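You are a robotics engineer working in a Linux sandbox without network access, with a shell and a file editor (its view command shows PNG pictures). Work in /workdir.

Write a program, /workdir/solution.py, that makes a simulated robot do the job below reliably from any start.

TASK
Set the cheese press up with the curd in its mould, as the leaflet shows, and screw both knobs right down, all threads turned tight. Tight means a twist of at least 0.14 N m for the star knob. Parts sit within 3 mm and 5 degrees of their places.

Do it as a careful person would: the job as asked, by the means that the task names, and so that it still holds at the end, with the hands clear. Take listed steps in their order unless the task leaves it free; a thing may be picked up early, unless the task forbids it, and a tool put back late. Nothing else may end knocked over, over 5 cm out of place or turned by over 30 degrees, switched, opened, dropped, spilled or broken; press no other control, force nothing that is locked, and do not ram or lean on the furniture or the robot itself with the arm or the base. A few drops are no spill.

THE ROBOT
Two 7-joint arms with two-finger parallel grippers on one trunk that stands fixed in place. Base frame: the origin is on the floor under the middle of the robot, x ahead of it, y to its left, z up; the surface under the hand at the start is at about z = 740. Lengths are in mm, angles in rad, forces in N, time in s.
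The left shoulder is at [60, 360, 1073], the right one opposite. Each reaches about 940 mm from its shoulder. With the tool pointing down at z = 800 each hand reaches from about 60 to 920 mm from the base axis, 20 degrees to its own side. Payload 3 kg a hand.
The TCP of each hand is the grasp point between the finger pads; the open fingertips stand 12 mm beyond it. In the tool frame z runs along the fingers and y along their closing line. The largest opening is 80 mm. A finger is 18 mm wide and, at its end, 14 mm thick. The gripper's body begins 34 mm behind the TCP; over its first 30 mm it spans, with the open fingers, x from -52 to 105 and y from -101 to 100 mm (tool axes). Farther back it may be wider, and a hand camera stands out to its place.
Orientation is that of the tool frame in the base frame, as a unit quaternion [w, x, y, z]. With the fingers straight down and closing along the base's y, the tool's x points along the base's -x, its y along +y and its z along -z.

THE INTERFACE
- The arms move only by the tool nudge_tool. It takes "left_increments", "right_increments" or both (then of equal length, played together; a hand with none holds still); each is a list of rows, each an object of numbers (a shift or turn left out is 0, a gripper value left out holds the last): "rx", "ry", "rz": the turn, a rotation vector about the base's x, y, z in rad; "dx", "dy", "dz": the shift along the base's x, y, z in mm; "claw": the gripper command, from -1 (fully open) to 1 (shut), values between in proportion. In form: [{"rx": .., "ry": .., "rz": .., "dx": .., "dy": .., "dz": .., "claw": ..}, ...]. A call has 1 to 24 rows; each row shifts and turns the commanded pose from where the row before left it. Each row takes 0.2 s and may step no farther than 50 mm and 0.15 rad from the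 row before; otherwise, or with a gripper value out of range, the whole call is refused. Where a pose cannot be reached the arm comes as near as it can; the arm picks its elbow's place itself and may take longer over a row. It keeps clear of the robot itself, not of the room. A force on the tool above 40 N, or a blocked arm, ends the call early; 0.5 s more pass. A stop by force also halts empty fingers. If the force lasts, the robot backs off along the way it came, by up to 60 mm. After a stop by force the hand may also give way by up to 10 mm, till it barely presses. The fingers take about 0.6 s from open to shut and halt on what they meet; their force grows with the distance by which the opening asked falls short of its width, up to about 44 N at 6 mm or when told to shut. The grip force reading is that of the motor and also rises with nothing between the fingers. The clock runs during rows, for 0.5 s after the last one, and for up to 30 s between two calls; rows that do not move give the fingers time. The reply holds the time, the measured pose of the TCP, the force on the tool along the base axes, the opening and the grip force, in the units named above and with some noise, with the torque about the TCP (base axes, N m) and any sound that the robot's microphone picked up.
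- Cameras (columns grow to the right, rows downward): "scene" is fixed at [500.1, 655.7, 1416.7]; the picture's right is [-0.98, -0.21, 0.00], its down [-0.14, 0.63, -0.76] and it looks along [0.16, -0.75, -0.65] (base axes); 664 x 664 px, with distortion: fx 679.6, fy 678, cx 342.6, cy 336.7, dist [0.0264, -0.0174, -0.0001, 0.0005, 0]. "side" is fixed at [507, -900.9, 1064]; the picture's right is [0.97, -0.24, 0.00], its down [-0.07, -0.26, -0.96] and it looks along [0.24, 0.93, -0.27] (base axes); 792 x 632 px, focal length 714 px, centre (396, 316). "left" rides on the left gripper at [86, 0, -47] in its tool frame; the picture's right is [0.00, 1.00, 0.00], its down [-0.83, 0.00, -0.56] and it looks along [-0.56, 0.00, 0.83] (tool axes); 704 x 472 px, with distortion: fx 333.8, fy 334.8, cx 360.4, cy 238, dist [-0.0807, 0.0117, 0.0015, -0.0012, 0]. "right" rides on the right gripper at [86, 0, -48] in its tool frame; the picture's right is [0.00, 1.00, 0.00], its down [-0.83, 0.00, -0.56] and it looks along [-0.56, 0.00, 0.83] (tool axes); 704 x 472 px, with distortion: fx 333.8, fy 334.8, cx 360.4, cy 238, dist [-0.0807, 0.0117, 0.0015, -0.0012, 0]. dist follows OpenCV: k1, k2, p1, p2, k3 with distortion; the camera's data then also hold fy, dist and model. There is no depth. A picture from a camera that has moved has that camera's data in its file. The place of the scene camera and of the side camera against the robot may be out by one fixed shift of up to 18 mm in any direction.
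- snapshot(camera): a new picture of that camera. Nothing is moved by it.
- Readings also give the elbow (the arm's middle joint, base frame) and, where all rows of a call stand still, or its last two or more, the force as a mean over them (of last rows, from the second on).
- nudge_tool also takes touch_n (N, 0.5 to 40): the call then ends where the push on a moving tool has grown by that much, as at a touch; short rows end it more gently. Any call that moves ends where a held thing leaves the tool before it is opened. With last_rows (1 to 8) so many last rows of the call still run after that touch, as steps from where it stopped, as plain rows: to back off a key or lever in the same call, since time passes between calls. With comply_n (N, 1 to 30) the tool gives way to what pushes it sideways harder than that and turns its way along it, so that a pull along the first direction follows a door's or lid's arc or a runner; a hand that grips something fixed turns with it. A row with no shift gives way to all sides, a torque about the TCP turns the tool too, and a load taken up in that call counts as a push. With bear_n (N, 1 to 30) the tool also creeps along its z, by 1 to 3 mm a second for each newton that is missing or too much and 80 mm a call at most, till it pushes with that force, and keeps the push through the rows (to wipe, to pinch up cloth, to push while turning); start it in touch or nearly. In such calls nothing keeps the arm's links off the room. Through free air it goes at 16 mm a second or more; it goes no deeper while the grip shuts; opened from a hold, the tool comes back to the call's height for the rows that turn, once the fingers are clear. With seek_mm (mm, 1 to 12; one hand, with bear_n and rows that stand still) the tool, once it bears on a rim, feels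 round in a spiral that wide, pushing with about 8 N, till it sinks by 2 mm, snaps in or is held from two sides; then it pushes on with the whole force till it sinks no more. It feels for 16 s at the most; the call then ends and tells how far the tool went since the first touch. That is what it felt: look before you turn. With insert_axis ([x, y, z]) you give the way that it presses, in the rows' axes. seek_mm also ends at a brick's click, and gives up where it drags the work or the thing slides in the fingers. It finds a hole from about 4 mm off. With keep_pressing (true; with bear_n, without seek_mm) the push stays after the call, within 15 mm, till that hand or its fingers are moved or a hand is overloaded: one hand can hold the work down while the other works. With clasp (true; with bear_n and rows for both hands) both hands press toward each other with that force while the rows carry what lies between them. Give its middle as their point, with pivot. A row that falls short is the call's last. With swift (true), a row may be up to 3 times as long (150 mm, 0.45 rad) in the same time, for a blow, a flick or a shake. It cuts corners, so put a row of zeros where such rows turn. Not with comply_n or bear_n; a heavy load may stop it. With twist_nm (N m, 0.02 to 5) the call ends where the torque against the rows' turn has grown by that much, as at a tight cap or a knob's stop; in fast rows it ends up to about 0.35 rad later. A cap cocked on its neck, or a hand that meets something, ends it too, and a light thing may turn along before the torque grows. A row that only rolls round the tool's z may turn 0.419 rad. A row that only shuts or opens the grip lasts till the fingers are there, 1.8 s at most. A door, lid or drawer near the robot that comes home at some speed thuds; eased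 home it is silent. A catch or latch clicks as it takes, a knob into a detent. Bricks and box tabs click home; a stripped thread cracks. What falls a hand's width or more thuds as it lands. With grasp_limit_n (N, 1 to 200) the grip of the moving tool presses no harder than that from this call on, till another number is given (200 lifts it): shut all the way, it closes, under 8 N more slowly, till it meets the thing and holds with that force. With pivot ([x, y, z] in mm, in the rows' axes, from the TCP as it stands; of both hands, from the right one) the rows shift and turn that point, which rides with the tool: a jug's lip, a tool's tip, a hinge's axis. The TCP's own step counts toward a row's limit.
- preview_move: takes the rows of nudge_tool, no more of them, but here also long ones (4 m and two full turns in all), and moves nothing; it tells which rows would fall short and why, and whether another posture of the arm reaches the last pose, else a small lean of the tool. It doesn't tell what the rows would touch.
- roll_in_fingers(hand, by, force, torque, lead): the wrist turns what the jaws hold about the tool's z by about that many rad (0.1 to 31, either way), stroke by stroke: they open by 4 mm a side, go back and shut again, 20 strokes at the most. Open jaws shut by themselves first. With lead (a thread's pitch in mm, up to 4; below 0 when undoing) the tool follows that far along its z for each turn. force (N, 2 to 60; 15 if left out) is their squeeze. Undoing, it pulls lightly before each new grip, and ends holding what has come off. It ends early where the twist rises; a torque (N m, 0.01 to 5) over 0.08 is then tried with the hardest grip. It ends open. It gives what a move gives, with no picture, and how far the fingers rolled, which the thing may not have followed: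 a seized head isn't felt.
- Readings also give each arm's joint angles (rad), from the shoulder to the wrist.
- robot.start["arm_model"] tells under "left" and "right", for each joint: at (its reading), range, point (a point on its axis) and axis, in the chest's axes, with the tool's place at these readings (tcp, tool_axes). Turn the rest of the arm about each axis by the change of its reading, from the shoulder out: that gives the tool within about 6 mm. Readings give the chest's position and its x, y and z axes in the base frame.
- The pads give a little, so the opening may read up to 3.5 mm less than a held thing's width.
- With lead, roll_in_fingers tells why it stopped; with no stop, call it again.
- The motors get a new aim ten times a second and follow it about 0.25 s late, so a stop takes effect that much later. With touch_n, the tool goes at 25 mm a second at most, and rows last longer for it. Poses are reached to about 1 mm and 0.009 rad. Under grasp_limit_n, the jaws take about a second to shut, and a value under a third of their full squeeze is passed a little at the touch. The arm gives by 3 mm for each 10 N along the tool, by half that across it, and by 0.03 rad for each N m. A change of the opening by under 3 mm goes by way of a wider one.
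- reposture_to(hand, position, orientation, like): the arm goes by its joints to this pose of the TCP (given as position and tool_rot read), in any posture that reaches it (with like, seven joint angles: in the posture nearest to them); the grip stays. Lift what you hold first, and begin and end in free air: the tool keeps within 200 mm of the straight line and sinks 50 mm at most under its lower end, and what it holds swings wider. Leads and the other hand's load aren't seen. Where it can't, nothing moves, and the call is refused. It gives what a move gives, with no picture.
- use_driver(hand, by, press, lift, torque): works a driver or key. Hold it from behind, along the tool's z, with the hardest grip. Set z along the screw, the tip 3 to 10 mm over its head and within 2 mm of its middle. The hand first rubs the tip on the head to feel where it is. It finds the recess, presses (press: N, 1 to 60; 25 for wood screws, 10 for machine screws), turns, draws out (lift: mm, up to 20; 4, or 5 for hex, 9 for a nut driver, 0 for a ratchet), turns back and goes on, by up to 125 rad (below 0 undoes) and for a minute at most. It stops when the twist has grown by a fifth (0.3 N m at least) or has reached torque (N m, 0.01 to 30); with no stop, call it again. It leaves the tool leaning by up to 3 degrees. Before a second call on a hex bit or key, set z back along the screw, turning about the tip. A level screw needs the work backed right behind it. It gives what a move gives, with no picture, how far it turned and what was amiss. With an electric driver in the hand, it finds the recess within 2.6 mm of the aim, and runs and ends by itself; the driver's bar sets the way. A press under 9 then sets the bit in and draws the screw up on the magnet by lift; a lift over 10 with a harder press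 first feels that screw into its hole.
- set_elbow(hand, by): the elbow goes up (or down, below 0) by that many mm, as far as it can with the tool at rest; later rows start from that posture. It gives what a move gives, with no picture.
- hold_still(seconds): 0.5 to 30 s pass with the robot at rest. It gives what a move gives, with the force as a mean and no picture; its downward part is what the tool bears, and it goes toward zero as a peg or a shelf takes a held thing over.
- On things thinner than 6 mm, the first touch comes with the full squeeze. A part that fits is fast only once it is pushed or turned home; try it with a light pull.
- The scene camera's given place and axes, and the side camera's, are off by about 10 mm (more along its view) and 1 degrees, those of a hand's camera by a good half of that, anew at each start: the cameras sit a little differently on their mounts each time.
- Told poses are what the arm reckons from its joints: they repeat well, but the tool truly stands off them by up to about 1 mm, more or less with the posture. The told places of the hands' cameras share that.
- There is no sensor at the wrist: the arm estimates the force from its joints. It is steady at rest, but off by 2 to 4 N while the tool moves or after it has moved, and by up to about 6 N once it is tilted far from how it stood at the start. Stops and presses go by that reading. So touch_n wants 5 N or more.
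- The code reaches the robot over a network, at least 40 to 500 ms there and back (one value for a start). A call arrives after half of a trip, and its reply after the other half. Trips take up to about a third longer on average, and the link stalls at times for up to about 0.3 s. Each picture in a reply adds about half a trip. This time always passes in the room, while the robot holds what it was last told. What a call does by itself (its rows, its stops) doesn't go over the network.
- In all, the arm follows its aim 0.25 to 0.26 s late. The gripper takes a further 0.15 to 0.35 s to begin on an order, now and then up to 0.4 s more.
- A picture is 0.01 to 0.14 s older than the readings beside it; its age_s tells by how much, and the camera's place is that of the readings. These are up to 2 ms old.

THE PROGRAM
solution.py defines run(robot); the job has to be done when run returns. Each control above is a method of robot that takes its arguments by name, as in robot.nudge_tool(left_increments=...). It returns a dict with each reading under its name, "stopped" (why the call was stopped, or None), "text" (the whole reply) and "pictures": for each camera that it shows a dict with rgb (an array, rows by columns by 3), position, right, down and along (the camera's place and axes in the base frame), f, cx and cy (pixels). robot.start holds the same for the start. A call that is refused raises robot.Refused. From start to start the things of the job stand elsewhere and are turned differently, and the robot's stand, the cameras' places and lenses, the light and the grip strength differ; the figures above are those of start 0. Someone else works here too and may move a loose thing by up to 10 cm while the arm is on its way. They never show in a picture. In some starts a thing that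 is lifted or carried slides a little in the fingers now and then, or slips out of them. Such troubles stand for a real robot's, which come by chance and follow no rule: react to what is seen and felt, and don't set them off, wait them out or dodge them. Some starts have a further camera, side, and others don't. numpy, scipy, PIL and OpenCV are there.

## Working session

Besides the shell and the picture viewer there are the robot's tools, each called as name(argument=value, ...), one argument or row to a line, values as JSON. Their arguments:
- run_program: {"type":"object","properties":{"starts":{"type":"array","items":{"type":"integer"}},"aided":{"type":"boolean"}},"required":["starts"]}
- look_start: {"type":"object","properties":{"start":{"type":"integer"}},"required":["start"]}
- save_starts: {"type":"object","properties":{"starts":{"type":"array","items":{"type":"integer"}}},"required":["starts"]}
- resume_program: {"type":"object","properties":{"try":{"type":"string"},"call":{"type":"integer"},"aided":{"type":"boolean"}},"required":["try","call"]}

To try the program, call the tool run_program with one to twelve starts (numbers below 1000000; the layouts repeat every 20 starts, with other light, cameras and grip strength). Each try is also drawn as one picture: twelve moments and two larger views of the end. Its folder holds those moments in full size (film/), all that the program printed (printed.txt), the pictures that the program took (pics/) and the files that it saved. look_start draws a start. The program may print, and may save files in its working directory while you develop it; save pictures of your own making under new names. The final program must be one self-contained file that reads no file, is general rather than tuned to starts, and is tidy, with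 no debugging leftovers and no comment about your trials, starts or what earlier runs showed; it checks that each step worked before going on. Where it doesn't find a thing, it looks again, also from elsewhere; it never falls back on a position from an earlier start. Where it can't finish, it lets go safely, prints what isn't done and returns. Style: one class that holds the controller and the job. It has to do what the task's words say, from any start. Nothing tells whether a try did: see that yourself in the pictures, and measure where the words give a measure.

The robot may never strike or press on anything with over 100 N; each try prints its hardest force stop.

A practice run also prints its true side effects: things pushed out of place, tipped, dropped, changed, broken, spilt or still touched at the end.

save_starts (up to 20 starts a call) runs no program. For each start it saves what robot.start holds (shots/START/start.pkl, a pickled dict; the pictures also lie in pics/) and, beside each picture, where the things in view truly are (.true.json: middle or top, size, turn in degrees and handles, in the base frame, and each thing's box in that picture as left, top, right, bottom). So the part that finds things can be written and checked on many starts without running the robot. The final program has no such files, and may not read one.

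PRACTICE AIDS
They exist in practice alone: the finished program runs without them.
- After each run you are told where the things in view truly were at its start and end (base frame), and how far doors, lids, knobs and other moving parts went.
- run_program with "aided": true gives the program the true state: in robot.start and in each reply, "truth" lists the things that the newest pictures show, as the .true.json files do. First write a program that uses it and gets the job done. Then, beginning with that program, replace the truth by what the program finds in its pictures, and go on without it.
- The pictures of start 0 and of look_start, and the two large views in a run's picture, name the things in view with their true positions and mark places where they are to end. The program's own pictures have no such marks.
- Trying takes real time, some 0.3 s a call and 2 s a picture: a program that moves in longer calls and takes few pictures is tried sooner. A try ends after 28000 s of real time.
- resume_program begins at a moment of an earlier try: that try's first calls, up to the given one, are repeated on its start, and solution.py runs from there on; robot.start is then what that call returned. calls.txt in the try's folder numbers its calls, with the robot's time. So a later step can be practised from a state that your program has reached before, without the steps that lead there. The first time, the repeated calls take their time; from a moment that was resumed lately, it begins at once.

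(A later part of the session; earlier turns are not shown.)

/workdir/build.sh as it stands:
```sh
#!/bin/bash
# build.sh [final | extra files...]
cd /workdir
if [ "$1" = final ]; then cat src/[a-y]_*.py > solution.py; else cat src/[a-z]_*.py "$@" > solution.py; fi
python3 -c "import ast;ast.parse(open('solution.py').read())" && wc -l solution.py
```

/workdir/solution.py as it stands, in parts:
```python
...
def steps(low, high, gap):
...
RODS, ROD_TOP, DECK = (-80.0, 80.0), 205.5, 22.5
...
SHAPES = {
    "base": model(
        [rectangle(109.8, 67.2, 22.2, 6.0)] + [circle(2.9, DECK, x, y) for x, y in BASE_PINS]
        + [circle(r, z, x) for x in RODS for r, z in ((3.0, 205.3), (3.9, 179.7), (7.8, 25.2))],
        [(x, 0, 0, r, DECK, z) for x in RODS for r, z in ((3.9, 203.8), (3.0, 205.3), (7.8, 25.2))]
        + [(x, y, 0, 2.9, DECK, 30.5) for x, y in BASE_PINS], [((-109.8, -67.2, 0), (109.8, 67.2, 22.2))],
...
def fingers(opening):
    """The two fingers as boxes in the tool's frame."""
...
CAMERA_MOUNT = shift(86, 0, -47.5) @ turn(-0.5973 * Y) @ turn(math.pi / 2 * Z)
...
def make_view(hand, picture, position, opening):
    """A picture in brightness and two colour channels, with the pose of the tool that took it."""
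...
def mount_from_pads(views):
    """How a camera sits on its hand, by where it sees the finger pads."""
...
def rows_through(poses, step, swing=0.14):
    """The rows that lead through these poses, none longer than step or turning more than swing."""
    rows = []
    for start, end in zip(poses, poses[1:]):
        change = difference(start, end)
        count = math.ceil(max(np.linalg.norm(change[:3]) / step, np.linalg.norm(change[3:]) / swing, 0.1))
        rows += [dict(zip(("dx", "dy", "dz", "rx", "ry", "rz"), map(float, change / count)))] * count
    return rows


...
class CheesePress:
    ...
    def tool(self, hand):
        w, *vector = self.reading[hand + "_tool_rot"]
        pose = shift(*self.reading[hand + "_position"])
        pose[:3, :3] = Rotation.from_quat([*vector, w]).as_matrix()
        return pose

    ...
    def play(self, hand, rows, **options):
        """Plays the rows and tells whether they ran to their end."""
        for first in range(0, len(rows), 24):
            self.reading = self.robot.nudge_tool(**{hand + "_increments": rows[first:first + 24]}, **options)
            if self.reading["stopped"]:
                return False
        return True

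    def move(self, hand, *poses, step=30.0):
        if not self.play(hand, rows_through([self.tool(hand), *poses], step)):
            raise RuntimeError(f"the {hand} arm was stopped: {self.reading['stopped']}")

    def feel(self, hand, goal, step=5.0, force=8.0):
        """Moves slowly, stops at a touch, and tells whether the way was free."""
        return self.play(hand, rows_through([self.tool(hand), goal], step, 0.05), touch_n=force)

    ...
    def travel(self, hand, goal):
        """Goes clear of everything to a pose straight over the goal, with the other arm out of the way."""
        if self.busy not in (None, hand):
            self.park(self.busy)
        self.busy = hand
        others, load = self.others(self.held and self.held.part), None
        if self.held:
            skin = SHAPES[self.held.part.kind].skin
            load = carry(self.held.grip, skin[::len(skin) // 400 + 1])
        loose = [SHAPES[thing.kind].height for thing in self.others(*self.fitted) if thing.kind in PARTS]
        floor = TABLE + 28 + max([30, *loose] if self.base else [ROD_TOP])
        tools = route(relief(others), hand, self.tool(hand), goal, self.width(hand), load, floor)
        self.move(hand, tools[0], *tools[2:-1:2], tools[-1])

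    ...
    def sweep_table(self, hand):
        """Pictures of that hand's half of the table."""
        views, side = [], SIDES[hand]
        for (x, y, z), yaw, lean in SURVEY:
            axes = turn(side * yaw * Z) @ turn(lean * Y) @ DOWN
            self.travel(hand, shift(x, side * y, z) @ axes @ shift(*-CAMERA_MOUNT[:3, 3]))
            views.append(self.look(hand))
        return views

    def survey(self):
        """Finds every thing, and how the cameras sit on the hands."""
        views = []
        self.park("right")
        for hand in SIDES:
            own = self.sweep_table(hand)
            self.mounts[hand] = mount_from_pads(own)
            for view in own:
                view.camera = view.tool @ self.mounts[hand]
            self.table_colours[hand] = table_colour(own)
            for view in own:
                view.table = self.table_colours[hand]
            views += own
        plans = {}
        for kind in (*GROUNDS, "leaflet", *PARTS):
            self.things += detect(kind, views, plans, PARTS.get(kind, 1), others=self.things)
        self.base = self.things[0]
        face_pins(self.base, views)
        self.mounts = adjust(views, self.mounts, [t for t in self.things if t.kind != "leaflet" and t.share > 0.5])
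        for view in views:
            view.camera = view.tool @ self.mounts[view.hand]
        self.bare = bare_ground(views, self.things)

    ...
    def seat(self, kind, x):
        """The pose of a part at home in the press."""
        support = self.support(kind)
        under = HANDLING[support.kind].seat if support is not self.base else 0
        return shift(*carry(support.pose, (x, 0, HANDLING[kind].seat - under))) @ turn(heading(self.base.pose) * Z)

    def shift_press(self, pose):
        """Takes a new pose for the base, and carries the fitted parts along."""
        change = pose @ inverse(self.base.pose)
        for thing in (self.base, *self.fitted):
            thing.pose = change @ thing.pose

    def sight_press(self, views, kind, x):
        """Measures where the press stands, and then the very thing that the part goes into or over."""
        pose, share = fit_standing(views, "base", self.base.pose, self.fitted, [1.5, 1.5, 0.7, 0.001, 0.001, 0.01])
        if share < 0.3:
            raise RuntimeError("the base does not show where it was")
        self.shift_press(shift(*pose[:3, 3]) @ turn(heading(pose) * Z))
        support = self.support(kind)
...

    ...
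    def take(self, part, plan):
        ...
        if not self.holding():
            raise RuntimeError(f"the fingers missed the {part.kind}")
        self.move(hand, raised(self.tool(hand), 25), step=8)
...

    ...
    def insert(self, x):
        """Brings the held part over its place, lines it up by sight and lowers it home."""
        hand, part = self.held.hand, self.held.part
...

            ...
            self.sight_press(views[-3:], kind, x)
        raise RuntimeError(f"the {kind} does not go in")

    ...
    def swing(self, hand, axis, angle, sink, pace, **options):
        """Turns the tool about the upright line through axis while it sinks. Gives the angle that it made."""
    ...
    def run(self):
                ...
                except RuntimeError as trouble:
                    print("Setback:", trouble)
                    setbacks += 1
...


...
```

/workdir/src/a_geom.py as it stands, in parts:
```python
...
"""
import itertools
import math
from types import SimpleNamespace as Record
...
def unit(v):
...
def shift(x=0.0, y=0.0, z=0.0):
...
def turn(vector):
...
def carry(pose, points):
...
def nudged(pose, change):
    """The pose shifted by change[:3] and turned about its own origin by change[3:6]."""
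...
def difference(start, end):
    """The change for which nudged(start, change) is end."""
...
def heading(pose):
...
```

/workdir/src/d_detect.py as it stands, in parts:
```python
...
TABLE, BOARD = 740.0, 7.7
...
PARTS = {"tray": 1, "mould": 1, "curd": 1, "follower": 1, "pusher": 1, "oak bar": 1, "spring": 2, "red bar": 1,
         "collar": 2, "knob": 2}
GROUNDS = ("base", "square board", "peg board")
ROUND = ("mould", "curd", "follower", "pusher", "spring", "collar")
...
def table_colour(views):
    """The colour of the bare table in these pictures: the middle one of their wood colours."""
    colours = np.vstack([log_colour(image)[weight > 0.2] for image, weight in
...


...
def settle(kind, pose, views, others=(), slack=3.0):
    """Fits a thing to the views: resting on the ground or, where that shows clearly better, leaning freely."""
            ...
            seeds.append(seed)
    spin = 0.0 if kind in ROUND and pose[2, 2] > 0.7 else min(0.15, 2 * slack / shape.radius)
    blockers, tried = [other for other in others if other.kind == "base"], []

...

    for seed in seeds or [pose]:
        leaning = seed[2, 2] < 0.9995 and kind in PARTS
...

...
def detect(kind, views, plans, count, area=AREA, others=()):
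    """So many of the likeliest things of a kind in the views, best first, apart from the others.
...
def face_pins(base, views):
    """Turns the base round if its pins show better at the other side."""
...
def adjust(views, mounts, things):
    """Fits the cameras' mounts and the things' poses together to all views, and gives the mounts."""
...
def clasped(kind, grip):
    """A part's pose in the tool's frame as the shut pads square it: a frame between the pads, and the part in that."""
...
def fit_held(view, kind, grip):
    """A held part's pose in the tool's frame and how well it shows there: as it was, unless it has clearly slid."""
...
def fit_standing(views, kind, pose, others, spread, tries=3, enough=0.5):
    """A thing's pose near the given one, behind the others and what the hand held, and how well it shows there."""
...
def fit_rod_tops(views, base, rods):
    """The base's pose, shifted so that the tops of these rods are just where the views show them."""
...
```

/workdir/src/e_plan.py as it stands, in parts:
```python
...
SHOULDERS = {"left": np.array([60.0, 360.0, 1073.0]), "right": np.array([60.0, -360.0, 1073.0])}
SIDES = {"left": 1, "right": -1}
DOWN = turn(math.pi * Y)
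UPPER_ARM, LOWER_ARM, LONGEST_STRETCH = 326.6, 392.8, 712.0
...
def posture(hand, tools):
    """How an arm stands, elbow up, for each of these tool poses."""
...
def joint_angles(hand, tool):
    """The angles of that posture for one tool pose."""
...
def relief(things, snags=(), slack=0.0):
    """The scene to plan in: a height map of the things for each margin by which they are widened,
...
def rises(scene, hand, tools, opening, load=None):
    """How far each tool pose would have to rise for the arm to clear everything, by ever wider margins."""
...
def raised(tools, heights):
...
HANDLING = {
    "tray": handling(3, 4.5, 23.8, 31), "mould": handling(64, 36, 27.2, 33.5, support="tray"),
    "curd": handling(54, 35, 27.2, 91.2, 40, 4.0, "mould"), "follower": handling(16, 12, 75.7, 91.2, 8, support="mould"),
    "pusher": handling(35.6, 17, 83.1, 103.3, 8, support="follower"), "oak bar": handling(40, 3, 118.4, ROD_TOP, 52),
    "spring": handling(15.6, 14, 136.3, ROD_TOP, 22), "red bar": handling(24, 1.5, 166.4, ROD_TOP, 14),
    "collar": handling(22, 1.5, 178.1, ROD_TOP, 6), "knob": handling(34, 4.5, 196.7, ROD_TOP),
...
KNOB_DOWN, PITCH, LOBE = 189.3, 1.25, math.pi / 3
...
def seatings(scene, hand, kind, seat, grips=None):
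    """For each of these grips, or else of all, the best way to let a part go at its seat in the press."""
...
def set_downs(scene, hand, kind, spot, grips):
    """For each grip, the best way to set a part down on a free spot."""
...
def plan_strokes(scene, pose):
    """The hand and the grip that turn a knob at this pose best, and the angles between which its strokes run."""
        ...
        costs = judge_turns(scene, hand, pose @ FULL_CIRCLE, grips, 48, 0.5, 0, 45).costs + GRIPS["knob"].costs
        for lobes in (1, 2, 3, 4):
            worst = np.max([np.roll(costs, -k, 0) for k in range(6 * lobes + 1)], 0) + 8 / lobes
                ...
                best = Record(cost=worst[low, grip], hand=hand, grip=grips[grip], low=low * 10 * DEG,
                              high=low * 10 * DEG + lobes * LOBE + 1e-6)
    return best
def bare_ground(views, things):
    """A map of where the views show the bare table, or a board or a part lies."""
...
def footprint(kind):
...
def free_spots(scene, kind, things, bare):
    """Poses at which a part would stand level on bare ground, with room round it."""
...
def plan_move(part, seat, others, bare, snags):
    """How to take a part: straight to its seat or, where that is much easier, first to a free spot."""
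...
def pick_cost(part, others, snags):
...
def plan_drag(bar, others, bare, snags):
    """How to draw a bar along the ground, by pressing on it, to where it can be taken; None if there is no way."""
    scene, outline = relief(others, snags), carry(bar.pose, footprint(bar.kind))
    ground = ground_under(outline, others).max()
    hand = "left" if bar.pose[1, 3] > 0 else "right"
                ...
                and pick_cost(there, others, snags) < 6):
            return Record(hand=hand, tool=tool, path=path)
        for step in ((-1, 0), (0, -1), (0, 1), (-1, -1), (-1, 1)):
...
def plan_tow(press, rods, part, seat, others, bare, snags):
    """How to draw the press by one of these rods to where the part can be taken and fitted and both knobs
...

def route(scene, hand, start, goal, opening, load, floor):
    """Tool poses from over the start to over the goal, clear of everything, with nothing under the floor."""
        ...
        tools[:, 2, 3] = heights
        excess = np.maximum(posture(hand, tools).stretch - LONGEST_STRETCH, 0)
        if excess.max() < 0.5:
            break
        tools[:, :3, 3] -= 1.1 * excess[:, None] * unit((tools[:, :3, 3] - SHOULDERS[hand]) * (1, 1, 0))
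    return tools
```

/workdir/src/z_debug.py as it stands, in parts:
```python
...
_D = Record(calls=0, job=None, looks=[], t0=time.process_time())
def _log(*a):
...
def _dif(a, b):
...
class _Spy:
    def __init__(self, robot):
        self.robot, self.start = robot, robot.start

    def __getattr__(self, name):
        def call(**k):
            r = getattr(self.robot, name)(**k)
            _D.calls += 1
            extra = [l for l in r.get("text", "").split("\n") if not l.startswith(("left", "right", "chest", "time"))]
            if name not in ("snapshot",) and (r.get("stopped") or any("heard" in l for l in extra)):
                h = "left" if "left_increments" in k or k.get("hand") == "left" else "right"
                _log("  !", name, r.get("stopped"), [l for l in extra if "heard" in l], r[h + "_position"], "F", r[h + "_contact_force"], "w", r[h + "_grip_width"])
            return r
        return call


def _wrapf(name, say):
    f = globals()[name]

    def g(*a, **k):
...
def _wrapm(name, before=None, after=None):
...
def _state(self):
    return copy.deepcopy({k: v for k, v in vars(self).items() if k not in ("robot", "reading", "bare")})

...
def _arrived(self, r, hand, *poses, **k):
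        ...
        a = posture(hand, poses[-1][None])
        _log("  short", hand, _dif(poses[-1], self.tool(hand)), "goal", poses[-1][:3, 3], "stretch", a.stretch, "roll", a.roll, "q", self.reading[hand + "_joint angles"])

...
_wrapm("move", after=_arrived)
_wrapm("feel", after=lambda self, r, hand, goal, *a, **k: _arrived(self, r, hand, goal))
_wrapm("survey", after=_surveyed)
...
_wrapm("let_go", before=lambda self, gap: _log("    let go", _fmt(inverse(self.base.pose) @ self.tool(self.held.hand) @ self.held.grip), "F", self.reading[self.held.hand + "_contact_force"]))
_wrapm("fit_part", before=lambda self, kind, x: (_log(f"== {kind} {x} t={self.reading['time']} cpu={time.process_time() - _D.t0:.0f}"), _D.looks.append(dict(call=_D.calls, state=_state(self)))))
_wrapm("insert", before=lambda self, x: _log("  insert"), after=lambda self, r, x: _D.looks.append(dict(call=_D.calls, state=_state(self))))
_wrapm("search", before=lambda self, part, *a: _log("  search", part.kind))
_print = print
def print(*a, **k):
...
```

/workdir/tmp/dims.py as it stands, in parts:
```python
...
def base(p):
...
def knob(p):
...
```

```bash
cd /workdir && cp src/f_job.py tmp/f_job_old.py && cat > src/f_job.py <<'E'


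# ---------------------------------------------------------------- the controller and the job

# Each part, with the rod that it goes on, in the leaflet's order.
STEPS = [("tray", 0), ("mould", 0), ("curd", 0), ("follower", 0), ("pusher", 0), ("oak bar", 0),
         *[("spring", x) for x in RODS], ("red bar", 0), *[("collar", x) for x in RODS], *[("knob", x) for x in RODS]]
# Where the left hand's camera stands to look over the table, its heading and its lean; the right one's are mirrored.
LOOKOUTS = [((590, 10, 1090), 0.35, 0.3), ((600, 230, 1090), -0.6, 0.3), ((730, 300, 1040), 0.0, 0.12),
            ((600, 460, 1090), 0.0, 0.3)]
OTHER_LOOKOUTS = [(0, 0, 0), (45, 70, 0), (-45, -50, -20)]
PARKING = (490, 540, 1040)
LEGS_PER_STEP = 24
AWKWARD = 24
TIGHT = 0.22


def rows_through(poses, step, swing=0.14):
    """The rows that lead through these poses, none longer than step or turning more than swing."""
    rows = []
    for start, end in zip(poses, poses[1:]):
        change = difference(start, end)
        count = math.ceil(max(np.linalg.norm(change[:3]) / step, np.linalg.norm(change[3:]) / swing, 0.1))
        rows += [dict(zip(("dx", "dy", "dz", "rx", "ry", "rz"), map(float, change / count)))] * count
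    return rows


def sure(thing):
    return thing.share > 0.42 and thing.colour > 0.1


class CheesePress:
    """Drives the two arms and does the job, leg by leg. A leg that goes wrong raises RuntimeError,
    and the next one is chosen from how things then stand."""

    def __init__(self, robot):
        self.robot, self.reading = robot, robot.start
        self.mounts, self.table_colours = {}, {}
        self.things, self.fitted, self.tightened, self.snags = [], [], [], []
        self.base = self.bare = self.held = self.busy = None
        self.lookouts = itertools.cycle(OTHER_LOOKOUTS)

    # ---- moving

    def tool(self, hand):
        w, *vector = self.reading[hand + "_tool_rot"]
        pose = shift(*self.reading[hand + "_position"])
        pose[:3, :3] = Rotation.from_quat([*vector, w]).as_matrix()
        return pose

    def width(self, hand):
        return self.reading[hand + "_grip_width"]

    def at(self, hand, goal):
        miss = difference(self.tool(hand), goal)
        return np.linalg.norm(miss[:3]) < 5 and np.linalg.norm(miss[3:]) < 0.04

    def play(self, hand, rows, **options):
        """Plays the rows and tells whether they ran to their end."""
        for first in range(0, len(rows), 24):
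            self.reading = self.robot.nudge_tool(**{hand + "_increments": rows[first:first + 24]}, **options)
            if self.reading["stopped"]:
                return False
        return True

    def move(self, hand, *poses, step=30.0):
        if not self.play(hand, rows_through([self.tool(hand), *poses], step)):
            raise RuntimeError(f"the {hand} arm was stopped: {self.reading['stopped']}")

    def feel(self, hand, *poses, step=5.0, force=8.0):
        """Moves slowly, stops at a touch, and tells whether the way was free."""
        return self.play(hand, rows_through([self.tool(hand), *poses], step, 0.05), touch_n=force)

    def creep(self, hand, *poses):
        if not (self.feel(hand, *poses, step=10.0) and self.at(hand, poses[-1])):
            self.snags.append(poses[-1])
            raise RuntimeError(f"the {hand} hand did not get through: {self.reading['stopped'] or 'it fell short'}")

    def descend(self, hand, goal):
        """Lines up over the goal and comes straight down to it."""
        self.creep(hand, *straight_up(hand, goal, max(0, (self.tool(hand) - goal)[2, 3]))[::-1])

    def rise(self, hand, height):
        self.move(hand, *straight_up(hand, self.tool(hand), height)[1:], step=8)

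    def open_to(self, hand, opening):
        self.play(hand, [{"claw": float(np.clip(1 - opening / 40, -1, 1))}])

    def shut(self, hand, force):
        self.play(hand, [{"claw": 1.0}], grasp_limit_n=force)

    def straighten(self, hand, goal, leeway):
        """Brings the arm back to the posture that the plans count on, if it has strayed from it."""
        angles = joint_angles(hand, goal)
        if abs(self.reading[hand + "_joint angles"][6] - angles[6]) > leeway or not self.at(hand, goal):
            *vector, w = Rotation.from_matrix(goal[:3, :3]).as_quat().tolist()
            with contextlib.suppress(self.robot.Refused):
                self.reading = self.robot.reposture_to(hand=hand, position=goal[:3, 3].tolist(),
                                                       orientation=[w, *vector], like=angles)
        if not self.at(hand, goal):
            self.snags.append(goal)
            raise RuntimeError(f"the {hand} arm fell short")

    def others(self, *parts):
        return [thing for thing in self.things if not any(thing is part for part in parts)]

    def scene(self, *without):
        """The scene in which to carry a plan out: with a little more slack than it was made with."""
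        return relief(self.others(*without), self.snags, 2.5)

    def travel(self, hand, goal, high=False):
        """Goes clear of everything to a pose straight over the goal, with the other arm out of the way.
        It keeps over the height of the loose parts or, if high, of the rods, wherever they may be."""
        if self.busy not in (None, hand):
            self.park(self.busy)
        self.busy, part, load = hand, None, None
        if self.held and self.held.hand == hand:
            part, skin = self.held.part, SHAPES[self.held.part.kind].skin
            load = carry(self.held.grip, skin[::len(skin) // 400 + 1])
        loose = [SHAPES[thing.kind].height for thing in self.others(part, *self.fitted) if thing.kind in PARTS]
        floor = TABLE + 28 + max([ROD_TOP if high else 30, *loose])
        tools = route(self.scene(part), hand, self.tool(hand), goal, self.width(hand), load, floor)
        self.move(hand, *straight_up(hand, self.tool(hand), (tools[0] - self.tool(hand))[2, 3])[1:])
        self.straighten(hand, self.tool(hand), 0.5)
        self.move(hand, *tools[2:-1:2], tools[-1])
        self.straighten(hand, tools[-1], 0.15)

    def park(self, hand):
        self.travel(hand, shift(*PARKING * np.array([1, SIDES[hand], 1])) @ DOWN, high=True)
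        self.busy = None

    # ---- looking

    def look(self, hand):
        """A view; if the hand holds a part that shows in it, also a new measure of how that sits in the fingers."""
        self.reading = self.robot.hold_still(seconds=0.5)
        held = self.held if self.held and self.held.hand == hand else None
        picture = self.robot.snapshot(camera=hand)["pictures"][hand]
        view = make_view(hand, picture, self.reading[hand + "_position"], self.width(hand) + bool(held))
        if hand in self.mounts:
            view.camera, view.table = view.tool @ self.mounts[hand], self.table_colours[hand]
        if held:
            grip, share = fit_held(view, held.part.kind, held.grip)
            if share > 0.35:
                held.grip, view.load = grip, [Record(kind=held.part.kind, pose=view.tool @ grip)]
        return view

    def sweep_table(self, hand, offset):
        """Pictures of that hand's half of the table."""
        views, side = [], SIDES[hand]
        for place, yaw, lean in LOOKOUTS:
            axes = turn(side * yaw * Z) @ turn(lean * Y) @ DOWN
            self.travel(hand, shift(*np.add(place, offset) * (1, side, 1)) @ axes @ shift(*-CAMERA_MOUNT[:3, 3]), True)
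            if not self.held and self.width(hand) < 75:
                self.open_to(hand, 80)
            views.append(self.look(hand))
        return views

    def survey(self):
        """Finds every thing, and how the cameras sit on the hands."""
        views, things, plans, offset = [], [], {}, next(self.lookouts)
        self.park("right")
        for hand in SIDES:
            own = self.sweep_table(hand, offset)
            mount = mount_from_pads(own)
            for view in own:
                view.camera = view.tool @ mount
            self.mounts[hand], self.table_colours[hand] = mount, table_colour(own)
            for view in own:
                view.table = self.table_colours[hand]
            views += own
        for kind in (*GROUNDS, "leaflet", *PARTS):
            things += detect(kind, views, plans, PARTS.get(kind, 1), others=things)
            if not things or things[0].kind != "base" or not sure(things[0]):
                raise RuntimeError("the base is nowhere to be seen")
        self.things, self.base = things, things[0]
        face_pins(self.base, views)
        self.mounts = adjust(views, self.mounts, [t for t in things if t.kind != "leaflet" and t.share > 0.5])
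        for view in views:
            view.camera = view.tool @ self.mounts[view.hand]
        self.bare = bare_ground(views, things)

    def search(self, kind, others):
        """Looks over the table for a thing of that kind, apart from the others; first with the hand that is out."""
        views, found, offset = [], [], next(self.lookouts)
        for hand in sorted(SIDES, key=lambda hand: hand != self.busy):
            views += self.sweep_table(hand, offset)
            found = list(filter(sure, detect(kind, views, {}, 1, others=others)))
            if found and found[0].share > 0.55:
                break
        if not found:
            raise RuntimeError(f"the {kind} is nowhere to be seen")
        return found[0]

    def forget(self, part):
        """Gives up the place of a part that is not there, so that it is looked for anew."""
        self.things = self.others(part)
        self.fitted = [thing for thing in self.fitted if thing is not part]
        raise RuntimeError(f"the {part.kind} is not where it was")

    def support(self, kind):
        return next(thing for thing in (self.base, *self.fitted) if thing.kind == HANDLING[kind].support)

    def seat(self, kind, x):
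        """The pose of a part at home in the press."""
        support = self.support(kind)
        under = HANDLING[support.kind].seat if support is not self.base else 0
        return shift(*carry(support.pose, (x, 0, HANDLING[kind].seat - under))) @ turn(heading(self.base.pose) * Z)

    def shift_press(self, pose):
        """Takes a new pose for the base, and carries the fitted parts along."""
        change = shift(*pose[:3, 3]) @ turn(heading(pose) * Z) @ inverse(self.base.pose)
        for thing in (self.base, *self.fitted):
            thing.pose = change @ thing.pose

    def sight_base(self, views):
        """Measures where the base stands. If it is not near its place, it is looked for, and the leg ends."""
        pose, share = fit_standing(views, "base", self.base.pose, self.fitted, [1.5, 1.5, 0.7, 0.001, 0.001, 0.01])
        if share < 0.55:
            wider = fit_standing(views, "base", pose, self.fitted, [6, 6, 0.7, 0.001, 0.001, 0.08], 30, 0.7)
            pose, share = wider if wider[1] > share + 0.08 else (pose, share)
        if share < 0.35:
            pose = self.search("base", []).pose
            self.shift_press(max((pose, pose @ turn(math.pi * Z)), key=lambda one: one[:3, 0] @ self.base.pose[:3, 0]))
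            raise RuntimeError("the base was not where it had been")
        self.shift_press(pose)

    def sight_seat(self, views, kind, x):
        """Measures where the press stands, and then the very thing that the part goes into or over."""
        self.sight_base(views)
        support = self.support(kind)
        if HANDLING[kind].entry == ROD_TOP:
            self.shift_press(fit_rod_tops(views, self.base.pose, [x] if x else RODS)[0])
        elif support is not self.base:
            support.pose = fit_standing(views, support.kind, support.pose, [self.base, *self.fitted[:-2]],
                                        [1, 1, 0.5, 0.001, 0.001, 0.01 * (support.kind == "tray")], 1)[0]

    # ---- taking parts

    def holding(self):
        width, kind = self.width(self.held.hand), self.held.part.kind
        return width > 0.4 and -(10 if kind == "curd" else 4.5) < width - HANDLING[kind].width < 3.5

    def approach(self, part, plan):
        """Comes down over a part and looks at it twice on the way.
        Gives the planned tool pose, set right by those looks, or None if the part lies too differently."""
        hand, planned, views = plan.hand, part.pose, []
        self.travel(hand, raised(plan.tool, 75))
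        self.open_to(hand, plan.opening)
        for height in (75, 42):
            self.descend(hand, raised(part.pose @ inverse(planned) @ plan.tool, height))
            views.append(self.look(hand))
            found = settle(part.kind, part.pose, views, self.others(part))
            if not sure(found) or fit_standing(views[-1:], part.kind, found.pose, [self.base], np.zeros(6), 1)[1] < 0.3:
                self.forget(part)
            part.pose = found.pose
            if np.abs(difference(planned, part.pose) / (5, 5, 4, 0.1, 0.1, 0.3)).max() > 1:
                return None
        return part.pose @ inverse(planned) @ plan.tool

    def take(self, part, plan):
        hand, tool = plan.hand, self.approach(part, plan)
        if tool is None:
            return
        self.creep(hand, raised(tool, 38), tool)
        frame, local = clasped(part.kind, inverse(self.tool(hand)) @ part.pose)
        self.shut(hand, HANDLING[part.kind].force)
        self.held = Record(hand=hand, part=part, grip=frame @ local, spot=plan.spot, tries=0)
        if not self.holding():
            self.held = None
            self.open_to(hand, plan.opening)
            self.snags.append(tool)
            raise RuntimeError(f"the fingers missed the {part.kind}")
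        self.rise(hand, 25)
        self.look(hand)

    def drag(self, bar, plan):
        """Presses on a bar with the fingertips and draws it along."""
        hand, tool = plan.hand, self.approach(bar, plan)
        if tool is None:
            return
        self.creep(hand, raised(tool, 10))
        self.feel(hand, raised(tool, -6), step=2.0, force=6.0)
        self.play(hand, rows_through([change @ tool for change in plan.path], 4.5), bear_n=8, insert_axis=[0, 0, -1])
        bar.pose = shift(*(self.tool(hand) - tool)[:2, 3]) @ bar.pose
        self.rise(hand, 40)

    def tow(self, plan):
        """Lifts one end of the press a little by its rod, and draws it along."""
        hand = plan.hand
        self.travel(hand, raised(self.base.pose @ plan.grip, 40))
        self.open_to(hand, 30)
        self.descend(hand, raised(self.base.pose @ plan.grip, 40))
        self.sight_seat([self.look(hand)], "knob", plan.x)
        tool = self.base.pose @ plan.grip
        self.descend(hand, tool)
        self.shut(hand, 200)
        lifted = shift(*carry(turn(heading(self.base.pose) * Z), (-math.copysign(5, plan.x), 0, 10))) @ tool
        if self.width(hand) > 4:
            self.play(hand, rows_through([tool, *[change @ lifted for change in plan.path], plan.path[-1] @ tool], 5.5))
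        made = min(plan.path, key=lambda change: np.linalg.norm((change @ tool - self.tool(hand))[:2, 3]))
        self.shift_press(made @ self.base.pose)
        self.open_to(hand, 30)
        self.rise(hand, 45)
        self.sight_base([self.look(hand)])

    def make_room(self, part, x):
        """Draws a bar into reach, or the press to a handier place. Tells whether there was a way to."""
        others, press = self.others(part), [self.base, *self.fitted]
        if part.kind.endswith("bar") and (plan := plan_drag(part, others, self.bare, self.snags)):
            self.drag(part, plan)
        elif plan := plan_tow(press, RODS[len(self.tightened):], part, self.seat(part.kind, x),
                              self.others(part, *press), self.bare, self.snags):
            self.tow(plan)
        return plan is not None

    def fetch(self, kind, x):
        """Takes a part of that kind, or does what is needed before it can be taken."""
        seat = self.seat(kind, x)
        loose = [thing for thing in self.others(*self.fitted) if thing.kind == kind]
        if not loose:
            self.things.append(self.search(kind, self.things))
            return
        part = min(loose, key=lambda thing: np.linalg.norm((thing.pose - seat)[:2, 3]))
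        plan = plan_move(part, seat, self.others(part), self.bare, self.snags)
        costs = [plan_strokes(relief(self.things), self.base.pose @ shift(rod, 0, KNOB_DOWN)).cost
                 for rod in RODS[len(self.tightened):] if kind == "knob"]
        if max([plan.cost, *costs]) > AWKWARD and self.make_room(part, x):
            return
        if not np.isfinite(plan.cost):
            self.forget(part)
        self.take(part, plan)

    # ---- leaving parts

    def let_go(self, gap):
        held, self.held = self.held, None
        held.part.pose = self.tool(held.hand) @ held.grip
        self.open_to(held.hand, HANDLING[held.part.kind].width + gap)

    def put_aside(self):
        """Sets the held part down: on the spot chosen for it, or else on the handiest free one."""
        held, hand, part = self.held, self.held.hand, self.held.part
        scene, spots = self.scene(part), [held.spot]
        if held.spot is None:
            spots = free_spots(scene, part.kind, self.others(part), self.bare)
            spots = sorted(spots, key=lambda spot: np.linalg.norm((spot - self.tool(hand))[:2, 3]))[:300:3]
        held.spot = None
        ways = [set_downs(scene, hand, part.kind, spot, inverse(held.grip)[None]) for spot in spots]
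        way = min(ways, key=lambda way: way.costs[0], default=None)
        if way is None or not np.isfinite(way.costs[0]):
            raise RuntimeError(f"there is no place to put the {part.kind}")
        spot = way.tools[0] @ held.grip
        self.travel(hand, raised(way.tools[0], 30))
        self.descend(hand, raised(way.tools[0], 22))
        self.look(hand)
        self.feel(hand, raised(spot @ inverse(held.grip), way.rises[0] + 0.5), step=3.0, force=6.0)
        self.let_go(12)
        self.rise(hand, 35)

    def insert(self, x, way):
        """Brings the held part over its place, lines it up by sight and lowers it home."""
        held, hand, kind, views = self.held, self.held.hand, self.held.part.kind, []
        how, spin = HANDLING[kind], inverse(self.seat(kind, x)) @ way.tools[0] @ held.grip
        top = max(how.entry, how.seat + way.rises[0])

        def over(height, aside=(0, 0)):
            tool = raised(self.seat(kind, x) @ spin @ inverse(held.grip), height - how.seat)
            return nudged(tool, np.r_[aside @ unit(tool[:3, :2].T * (1, 1, 0)), 0, 0, 0])

        def over_now():
            return how.seat + (self.tool(hand) - over(how.seat))[2, 3]

        def sight():
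            views.append(self.look(hand))
            if not views[-1].load:
                raise RuntimeError(f"the {kind} does not show in the fingers")
            self.sight_seat(views[-3:], kind, x)

        for aside in ((20, 55), (20, -55)) if kind.endswith("bar") else [(0, 0)]:
            self.travel(hand, over(top + 35, aside))
            sight()
        for height in (top + 45, top + 9) if over_now() > top + 70 else [top + 9]:
            self.descend(hand, over(height))
            sight()
        for aside in (0, 0, 1.5, -1.5, 3, -3):
            needed = rises(self.scene(held.part), hand, over(how.seat)[None], how.width + 7)[1, 0]
            goal = how.seat + np.clip(needed, 0.3 if kind in ("tray", "mould", "knob") else 1.2, way.rises[0] + 3)
            self.creep(hand, over(top + 4, (aside, 0)))
            if self.feel(hand, over(max(goal, how.entry - 8), (aside, 0)), step=2.0, force=6.0) and goal < how.entry - 8:
                self.feel(hand, over(goal), step=4.0)
            if over_now() < min(goal + 3, how.entry - 3):
                return
            self.rise(hand, top + 8 - over_now())
            views.clear()
            sight()
        raise RuntimeError(f"the {kind} does not go in")

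    def check_seated(self, hand, part, x, home):
        """Backs off and looks whether the part rests on its seat, at that height over the base's underside."""
        kind, views, how = part.kind, [], HANDLING[part.kind]
        seat = shift(*self.seat(kind, x)[:3, 3]) @ turn(heading(part.pose) * Z)
        around = [thing for thing in (self.base, *self.fitted) if thing is not part]
        spread = np.array([1, 1, 1.5, 0.01, 0.01, 0 if kind in ROUND else 0.15 if kind == "knob" else 0.02])
        for _ in range(2):
            self.rise(hand, 35)
            views.append(self.look(hand))
            pose, share = fit_standing(views, kind, raised(seat, home - how.seat), around, spread)
            for height in steps(home, how.entry, 5) if share < 0.62 else ():
                other = fit_standing(views, kind, raised(seat, height - how.seat), around, spread * (2, 2, 2, 6, 6, 2), 6)
                pose, share = other if other[1] > share + 0.08 else (pose, share)
            miss = difference(raised(seat, home - how.seat), pose)
            part.pose = pose
            if share > 0.4 and np.abs(miss[:5] / (3, 3, 4 if kind == "spring" else 3, 0.08, 0.08)).max() < 1:
                return
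        if share < 0.4:
            self.forget(part)
        raise RuntimeError(f"the {kind} is not down on its seat")

    def place(self, x):
        """Fits the held part, or puts it aside to be taken anew."""
        held, hand, part = self.held, self.held.hand, self.held.part
        self.reading, held.tries = self.robot.hold_still(seconds=0.5), held.tries + 1
        seat = self.seat(part.kind, x)
        if self.holding():
            way = seatings(self.scene(part), hand, part.kind, seat, inverse(held.grip)[None])
            if held.spot is not None or held.tries > 2 or not np.isfinite(way.costs[0]):
                self.put_aside()
                return
            self.insert(x, way)
        self.let_go(7)
        if np.linalg.norm((part.pose - seat)[:2, 3]) > 15:
            self.forget(part)
        self.check_seated(hand, part, x, HANDLING[part.kind].seat)
        self.fitted.append(part)

    def screw_down(self, knob, x):
        """Turns a knob down its rod, stroke by stroke, until the twist has stopped it twice at the same place."""
        lowest = self.base.pose @ shift(x, 0, KNOB_DOWN)
        plan = plan_strokes(self.scene(knob), lowest)
        if not np.isfinite(plan.cost):
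            raise RuntimeError("there is no way to turn the knob")
        hand, since_stop = plan.hand, math.inf

        def hold(angle, sink=0.0):
            return shift(*knob.pose[:3, 3] - sink * Z) @ turn((heading(lowest) + angle) * Z) @ plan.grip

        def farthest_back():
            return plan.high - (plan.high + heading(lowest) - heading(knob.pose)) % LOBE

        self.travel(hand, raised(hold(farthest_back()), 40))
        self.open_to(hand, 48)
        self.descend(hand, raised(hold(farthest_back()), 35))
        knob.pose, share = fit_standing([self.look(hand)], "knob", knob.pose, [self.base], [1, 1, 0.7, 0.005, 0.005, 0.15])
        if share < 0.4:
            self.forget(knob)
        self.descend(hand, hold(farthest_back()))
        for _ in range(int(10 * 2 * math.pi / (plan.high - plan.low))):
            first = farthest_back()
            self.shut(hand, 15)
            stroke = [hold(angle, PITCH * (first - angle) / (2 * math.pi) + 0.7) for angle in steps(first, plan.low, 0.13)]
            stopped = not self.play(hand, rows_through([self.tool(hand), *stroke[1:]], 5), twist_nm=TIGHT)
            last = plan.low - 1 + (heading(inverse(lowest) @ self.tool(hand) @ inverse(plan.grip)) - plan.low + 1) % (2 * math.pi)
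            knob.pose = knob.pose @ turn((last - first) * Z)
            knob.pose[2, 3] = max(lowest[2, 3], knob.pose[2, 3] - PITCH * (first - last) / (2 * math.pi))
            self.open_to(hand, 48)
            since_stop += first - last
            if stopped and since_stop < 1:
                self.check_seated(hand, knob, x, KNOB_DOWN)
                self.tightened.append(knob)
                return
            since_stop = 0 if stopped else since_stop
            self.move(hand, *[hold(angle) for angle in steps(last, farthest_back(), 0.13)[1:]])
        raise RuntimeError("the knob does not get tight")

    # ---- the job

    def next_leg(self):
        if self.base is None:
            self.survey()
        elif self.fitted and self.fitted[-1].kind == "knob" and STEPS[len(self.fitted) - 1][1] == RODS[len(self.tightened)]:
            self.screw_down(self.fitted[-1], RODS[len(self.tightened)])
        elif self.held:
            self.place(STEPS[len(self.fitted)][1])
        else:
            self.fetch(*STEPS[len(self.fitted)])

    def clear_away(self):
        if self.held and self.holding():
            self.put_aside()
        self.held = None
        if self.busy:
            self.park(self.busy)

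    def attempt(self, leg):
        try:
            leg()
        except (RuntimeError, self.robot.Refused) as trouble:
            print("Setback:", trouble)

    def run(self):
        legs = collections.Counter()
        while len(self.tightened) < len(RODS) and max(legs.values(), default=0) < LEGS_PER_STEP:
            legs[len(self.fitted), len(self.tightened)] += 1
            self.attempt(self.next_leg)
        for _ in range(3):
            self.attempt(self.clear_away)
        undone = [f"fit the {kind}" for kind, _ in STEPS[len(self.fitted):]]
        undone += ["screw a knob down"] * (len(RODS) - len(self.tightened))
        print("Not done: " + ", ".join(undone) if undone else "The press is set up and both knobs are tight.")


def run(robot):
    CheesePress(robot).run()
E
python3 - <<'E'
s=open('src/a_geom.py').read()
s=s.replace("import itertools\n","import collections\nimport contextlib\nimport itertools\n")
open('src/a_geom.py','w').write(s)
s=open('src/e_plan.py').read()
s=s.replace('''def route(scene,''','''def within_reach(hand, tools, stretch=LONGEST_STRETCH):
    """The tool poses, drawn toward the shoulder where the arm would have to stretch farther than that."""
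    tools = np.array(tools)
    for _ in range(3):
        excess = np.maximum(posture(hand, tools).stretch - stretch, 0)
        tools[:, :3, 3] -= excess[:, None] * unit((tools[:, :3, 3] - SHOULDERS[hand]) * (1, 1, 0))
    return tools


def straight_up(hand, tool, height):
    """Poses from the tool's up by that height, as straight as the arm's reach allows."""
    heights = steps(0, height, 30)
    return within_reach(hand, raised([tool] * len(heights), heights), max(LONGEST_STRETCH, *posture(hand, tool[None]).stretch))


def route(scene,''')
s=s.replace('''        excess = np.maximum(posture(hand, tools).stretch - LONGEST_STRETCH, 0)
        if excess.max() < 0.5:
            break
        tools[:, :3, 3] -= 1.1 * excess[:, None] * unit((tools[:, :3, 3] - SHOULDERS[hand]) * (1, 1, 0))
''','''        if posture(hand, tools).stretch.max() < LONGEST_STRETCH + 0.5:
            break
        tools = within_reach(hand, tools)
''')
s=s.replace("return Record(hand=hand, tool=tool, path=path)","return Record(hand=hand, tool=tool, opening=4, path=path)")
s=s.replace('''    scene, outline = relief(others, snags), carry(bar.pose, footprint(bar.kind))
''','''    if pick_cost(bar, others, snags) < 15:
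        return None
    scene, outline = relief(others, snags), carry(bar.pose, footprint(bar.kind))
''')
open('src/e_plan.py','w').write(s)
s=open('src/d_detect.py').read()
s=s.replace('''    spin = 0.0 if kind in ROUND and pose[2, 2] > 0.7''','''    if not seeds or pose[2, 3] > seeds[0][2, 3] + 10:
        seeds.insert(0, pose)
    spin = 0.0 if kind in ROUND and pose[2, 2] > 0.7''').replace("for seed in seeds or [pose]:","for seed in seeds:")
open('src/d_detect.py','w').write(s)

s=open('src/z_debug.py').read()
s=s.replace("self.robot, self.start = robot, robot.start","self.robot, self.start, self.Refused = robot, robot.start, robot.Refused")
s=s.replace('''            r = getattr(self.robot, name)(**k)
            _D.calls += 1
''','''            try:
                r = getattr(self.robot, name)(**k)
            except self.Refused as e:
                _log("  ! REFUSED", name, e)
                raise
            _D.calls += 1
            if name == "reposture_to":
                h = k["hand"]
                _log("  reposture", h, np.array(_D.job.reading[h + "_joint angles"]), "->", np.array(r[h + "_joint angles"]), "want", np.array(k["like"]), f"dt {r['time'] - _D.job.reading['time']:.1f}", np.subtract(r[h + "_position"], k["position"]))
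            if "twist_nm" in k:
                h = "left" if "left_increments" in k else "right"
                _log("      stroke", len(k[h + "_increments"]), r[h + "_position"], "F", r[h + "_contact_force"], "T", r[h + "_ft_torque"], "w", r[h + "_grip_width"])
''')
s=s.replace('("robot", "reading", "bare")','("robot", "reading", "bare", "lookouts")')
s=s.replace('''_wrapm("feel", after=lambda self, r, hand, goal, *a, **k: _arrived(self, r, hand, goal))''','''_wrapm("feel", after=_arrived)''')
s=s.replace('''_wrapm("fit_part", before=lambda self, kind, x: (_log(f"== {kind} {x} t={self.reading['time']} cpu={time.process_time() - _D.t0:.0f}"), _D.looks.append(dict(call=_D.calls, state=_state(self)))))
_wrapm("insert", before=lambda self, x: _log("  insert"), after=lambda self, r, x: _D.looks.append(dict(call=_D.calls, state=_state(self))))
_wrapm("search", before=lambda self, part, *a: _log("  search", part.kind))''','''_wrapm("next_leg", before=lambda self: (_log(f"== {(STEPS + [('end', 0)])[len(self.fitted)]} held={bool(self.held)} t={self.reading['time']} cpu={time.process_time() - _D.t0:.0f}"), _D.looks.append(dict(call=_D.calls, state=_state(self)))))
for _n in ("insert", "put_aside", "drag", "tow", "screw_down", "check_seated"):
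    _wrapm(_n, before=lambda self, *a, _n=_n: _log("  " + _n))
_wrapm("search", before=lambda self, kind, *a: _log("  search", kind))
_wrapf("plan_tow", lambda r, *a: r and f"{r.hand} {r.x} cost {r.cost:.1f} {_dif(a[0][0].pose, r.path[-1] @ a[0][0].pose)}")
_wrapf("plan_drag", lambda r, *a: r and f"{r.hand} {r.path[-1][:2, 3]}")
_wrapf("plan_strokes", lambda r, *a: "") if False else None''')
open('src/z_debug.py','w').write(s)
E
./build.sh && python3 -c "
import os;os.chdir('/tmp')
exec(open('/workdir/solution.py').read()); print('ok')"; python3 -m pyflakes solution.py 2>&1 | head
```

```text
1915 solution.py
ok
python3.13: No module named pyflakes
```

```bash
cd /workdir && python3 - <<'E'
s=open('src/f_job.py').read()
s=s.replace("return plan.high - (plan.high + heading(lowest) - heading(knob.pose)) % LOBE","return plan.high + 0.1 - (plan.high + 0.1 + heading(lowest) - heading(knob.pose)) % LOBE")
s=s.replace("for angle in steps(first, plan.low, 0.13)]","for angle in steps(first, plan.low, 0.14)]").replace("*stroke[1:]], 5), twist_nm","*stroke[1:]], 20, 0.149), twist_nm")
s=s.replace('''elif self.fitted and self.fitted[-1].kind == "knob" and STEPS[len(self.fitted) - 1][1] == RODS[len(self.tightened)]:''','''elif sum(part.kind == "knob" for part in self.fitted) > len(self.tightened):''')
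s=s.replace('''        for kind in (*GROUNDS, "leaflet", *PARTS):
            things += detect(kind, views, plans, PARTS.get(kind, 1), others=things)
            if not things or things[0].kind != "base" or not sure(things[0]):
                raise RuntimeError("the base is nowhere to be seen")
''','''        for kind in (*GROUNDS, "leaflet", *PARTS):
            things += detect(kind, views, plans, PARTS.get(kind, 1), others=things)
        if not any(thing.kind == "base" and sure(thing) for thing in things):
            raise RuntimeError("the base is nowhere to be seen")
''')
open('src/f_job.py','w').write(s)
s=open('src/e_plan.py').read()
s=s.replace("for lobes in (1, 2, 3, 4):","for lobes in (1, 2, 3):").replace(" + lobes * LOBE + 1e-6)"," + lobes * LOBE)")
open('src/e_plan.py','w').write(s)
E
./build.sh
```

```text
1915 solution.py
```

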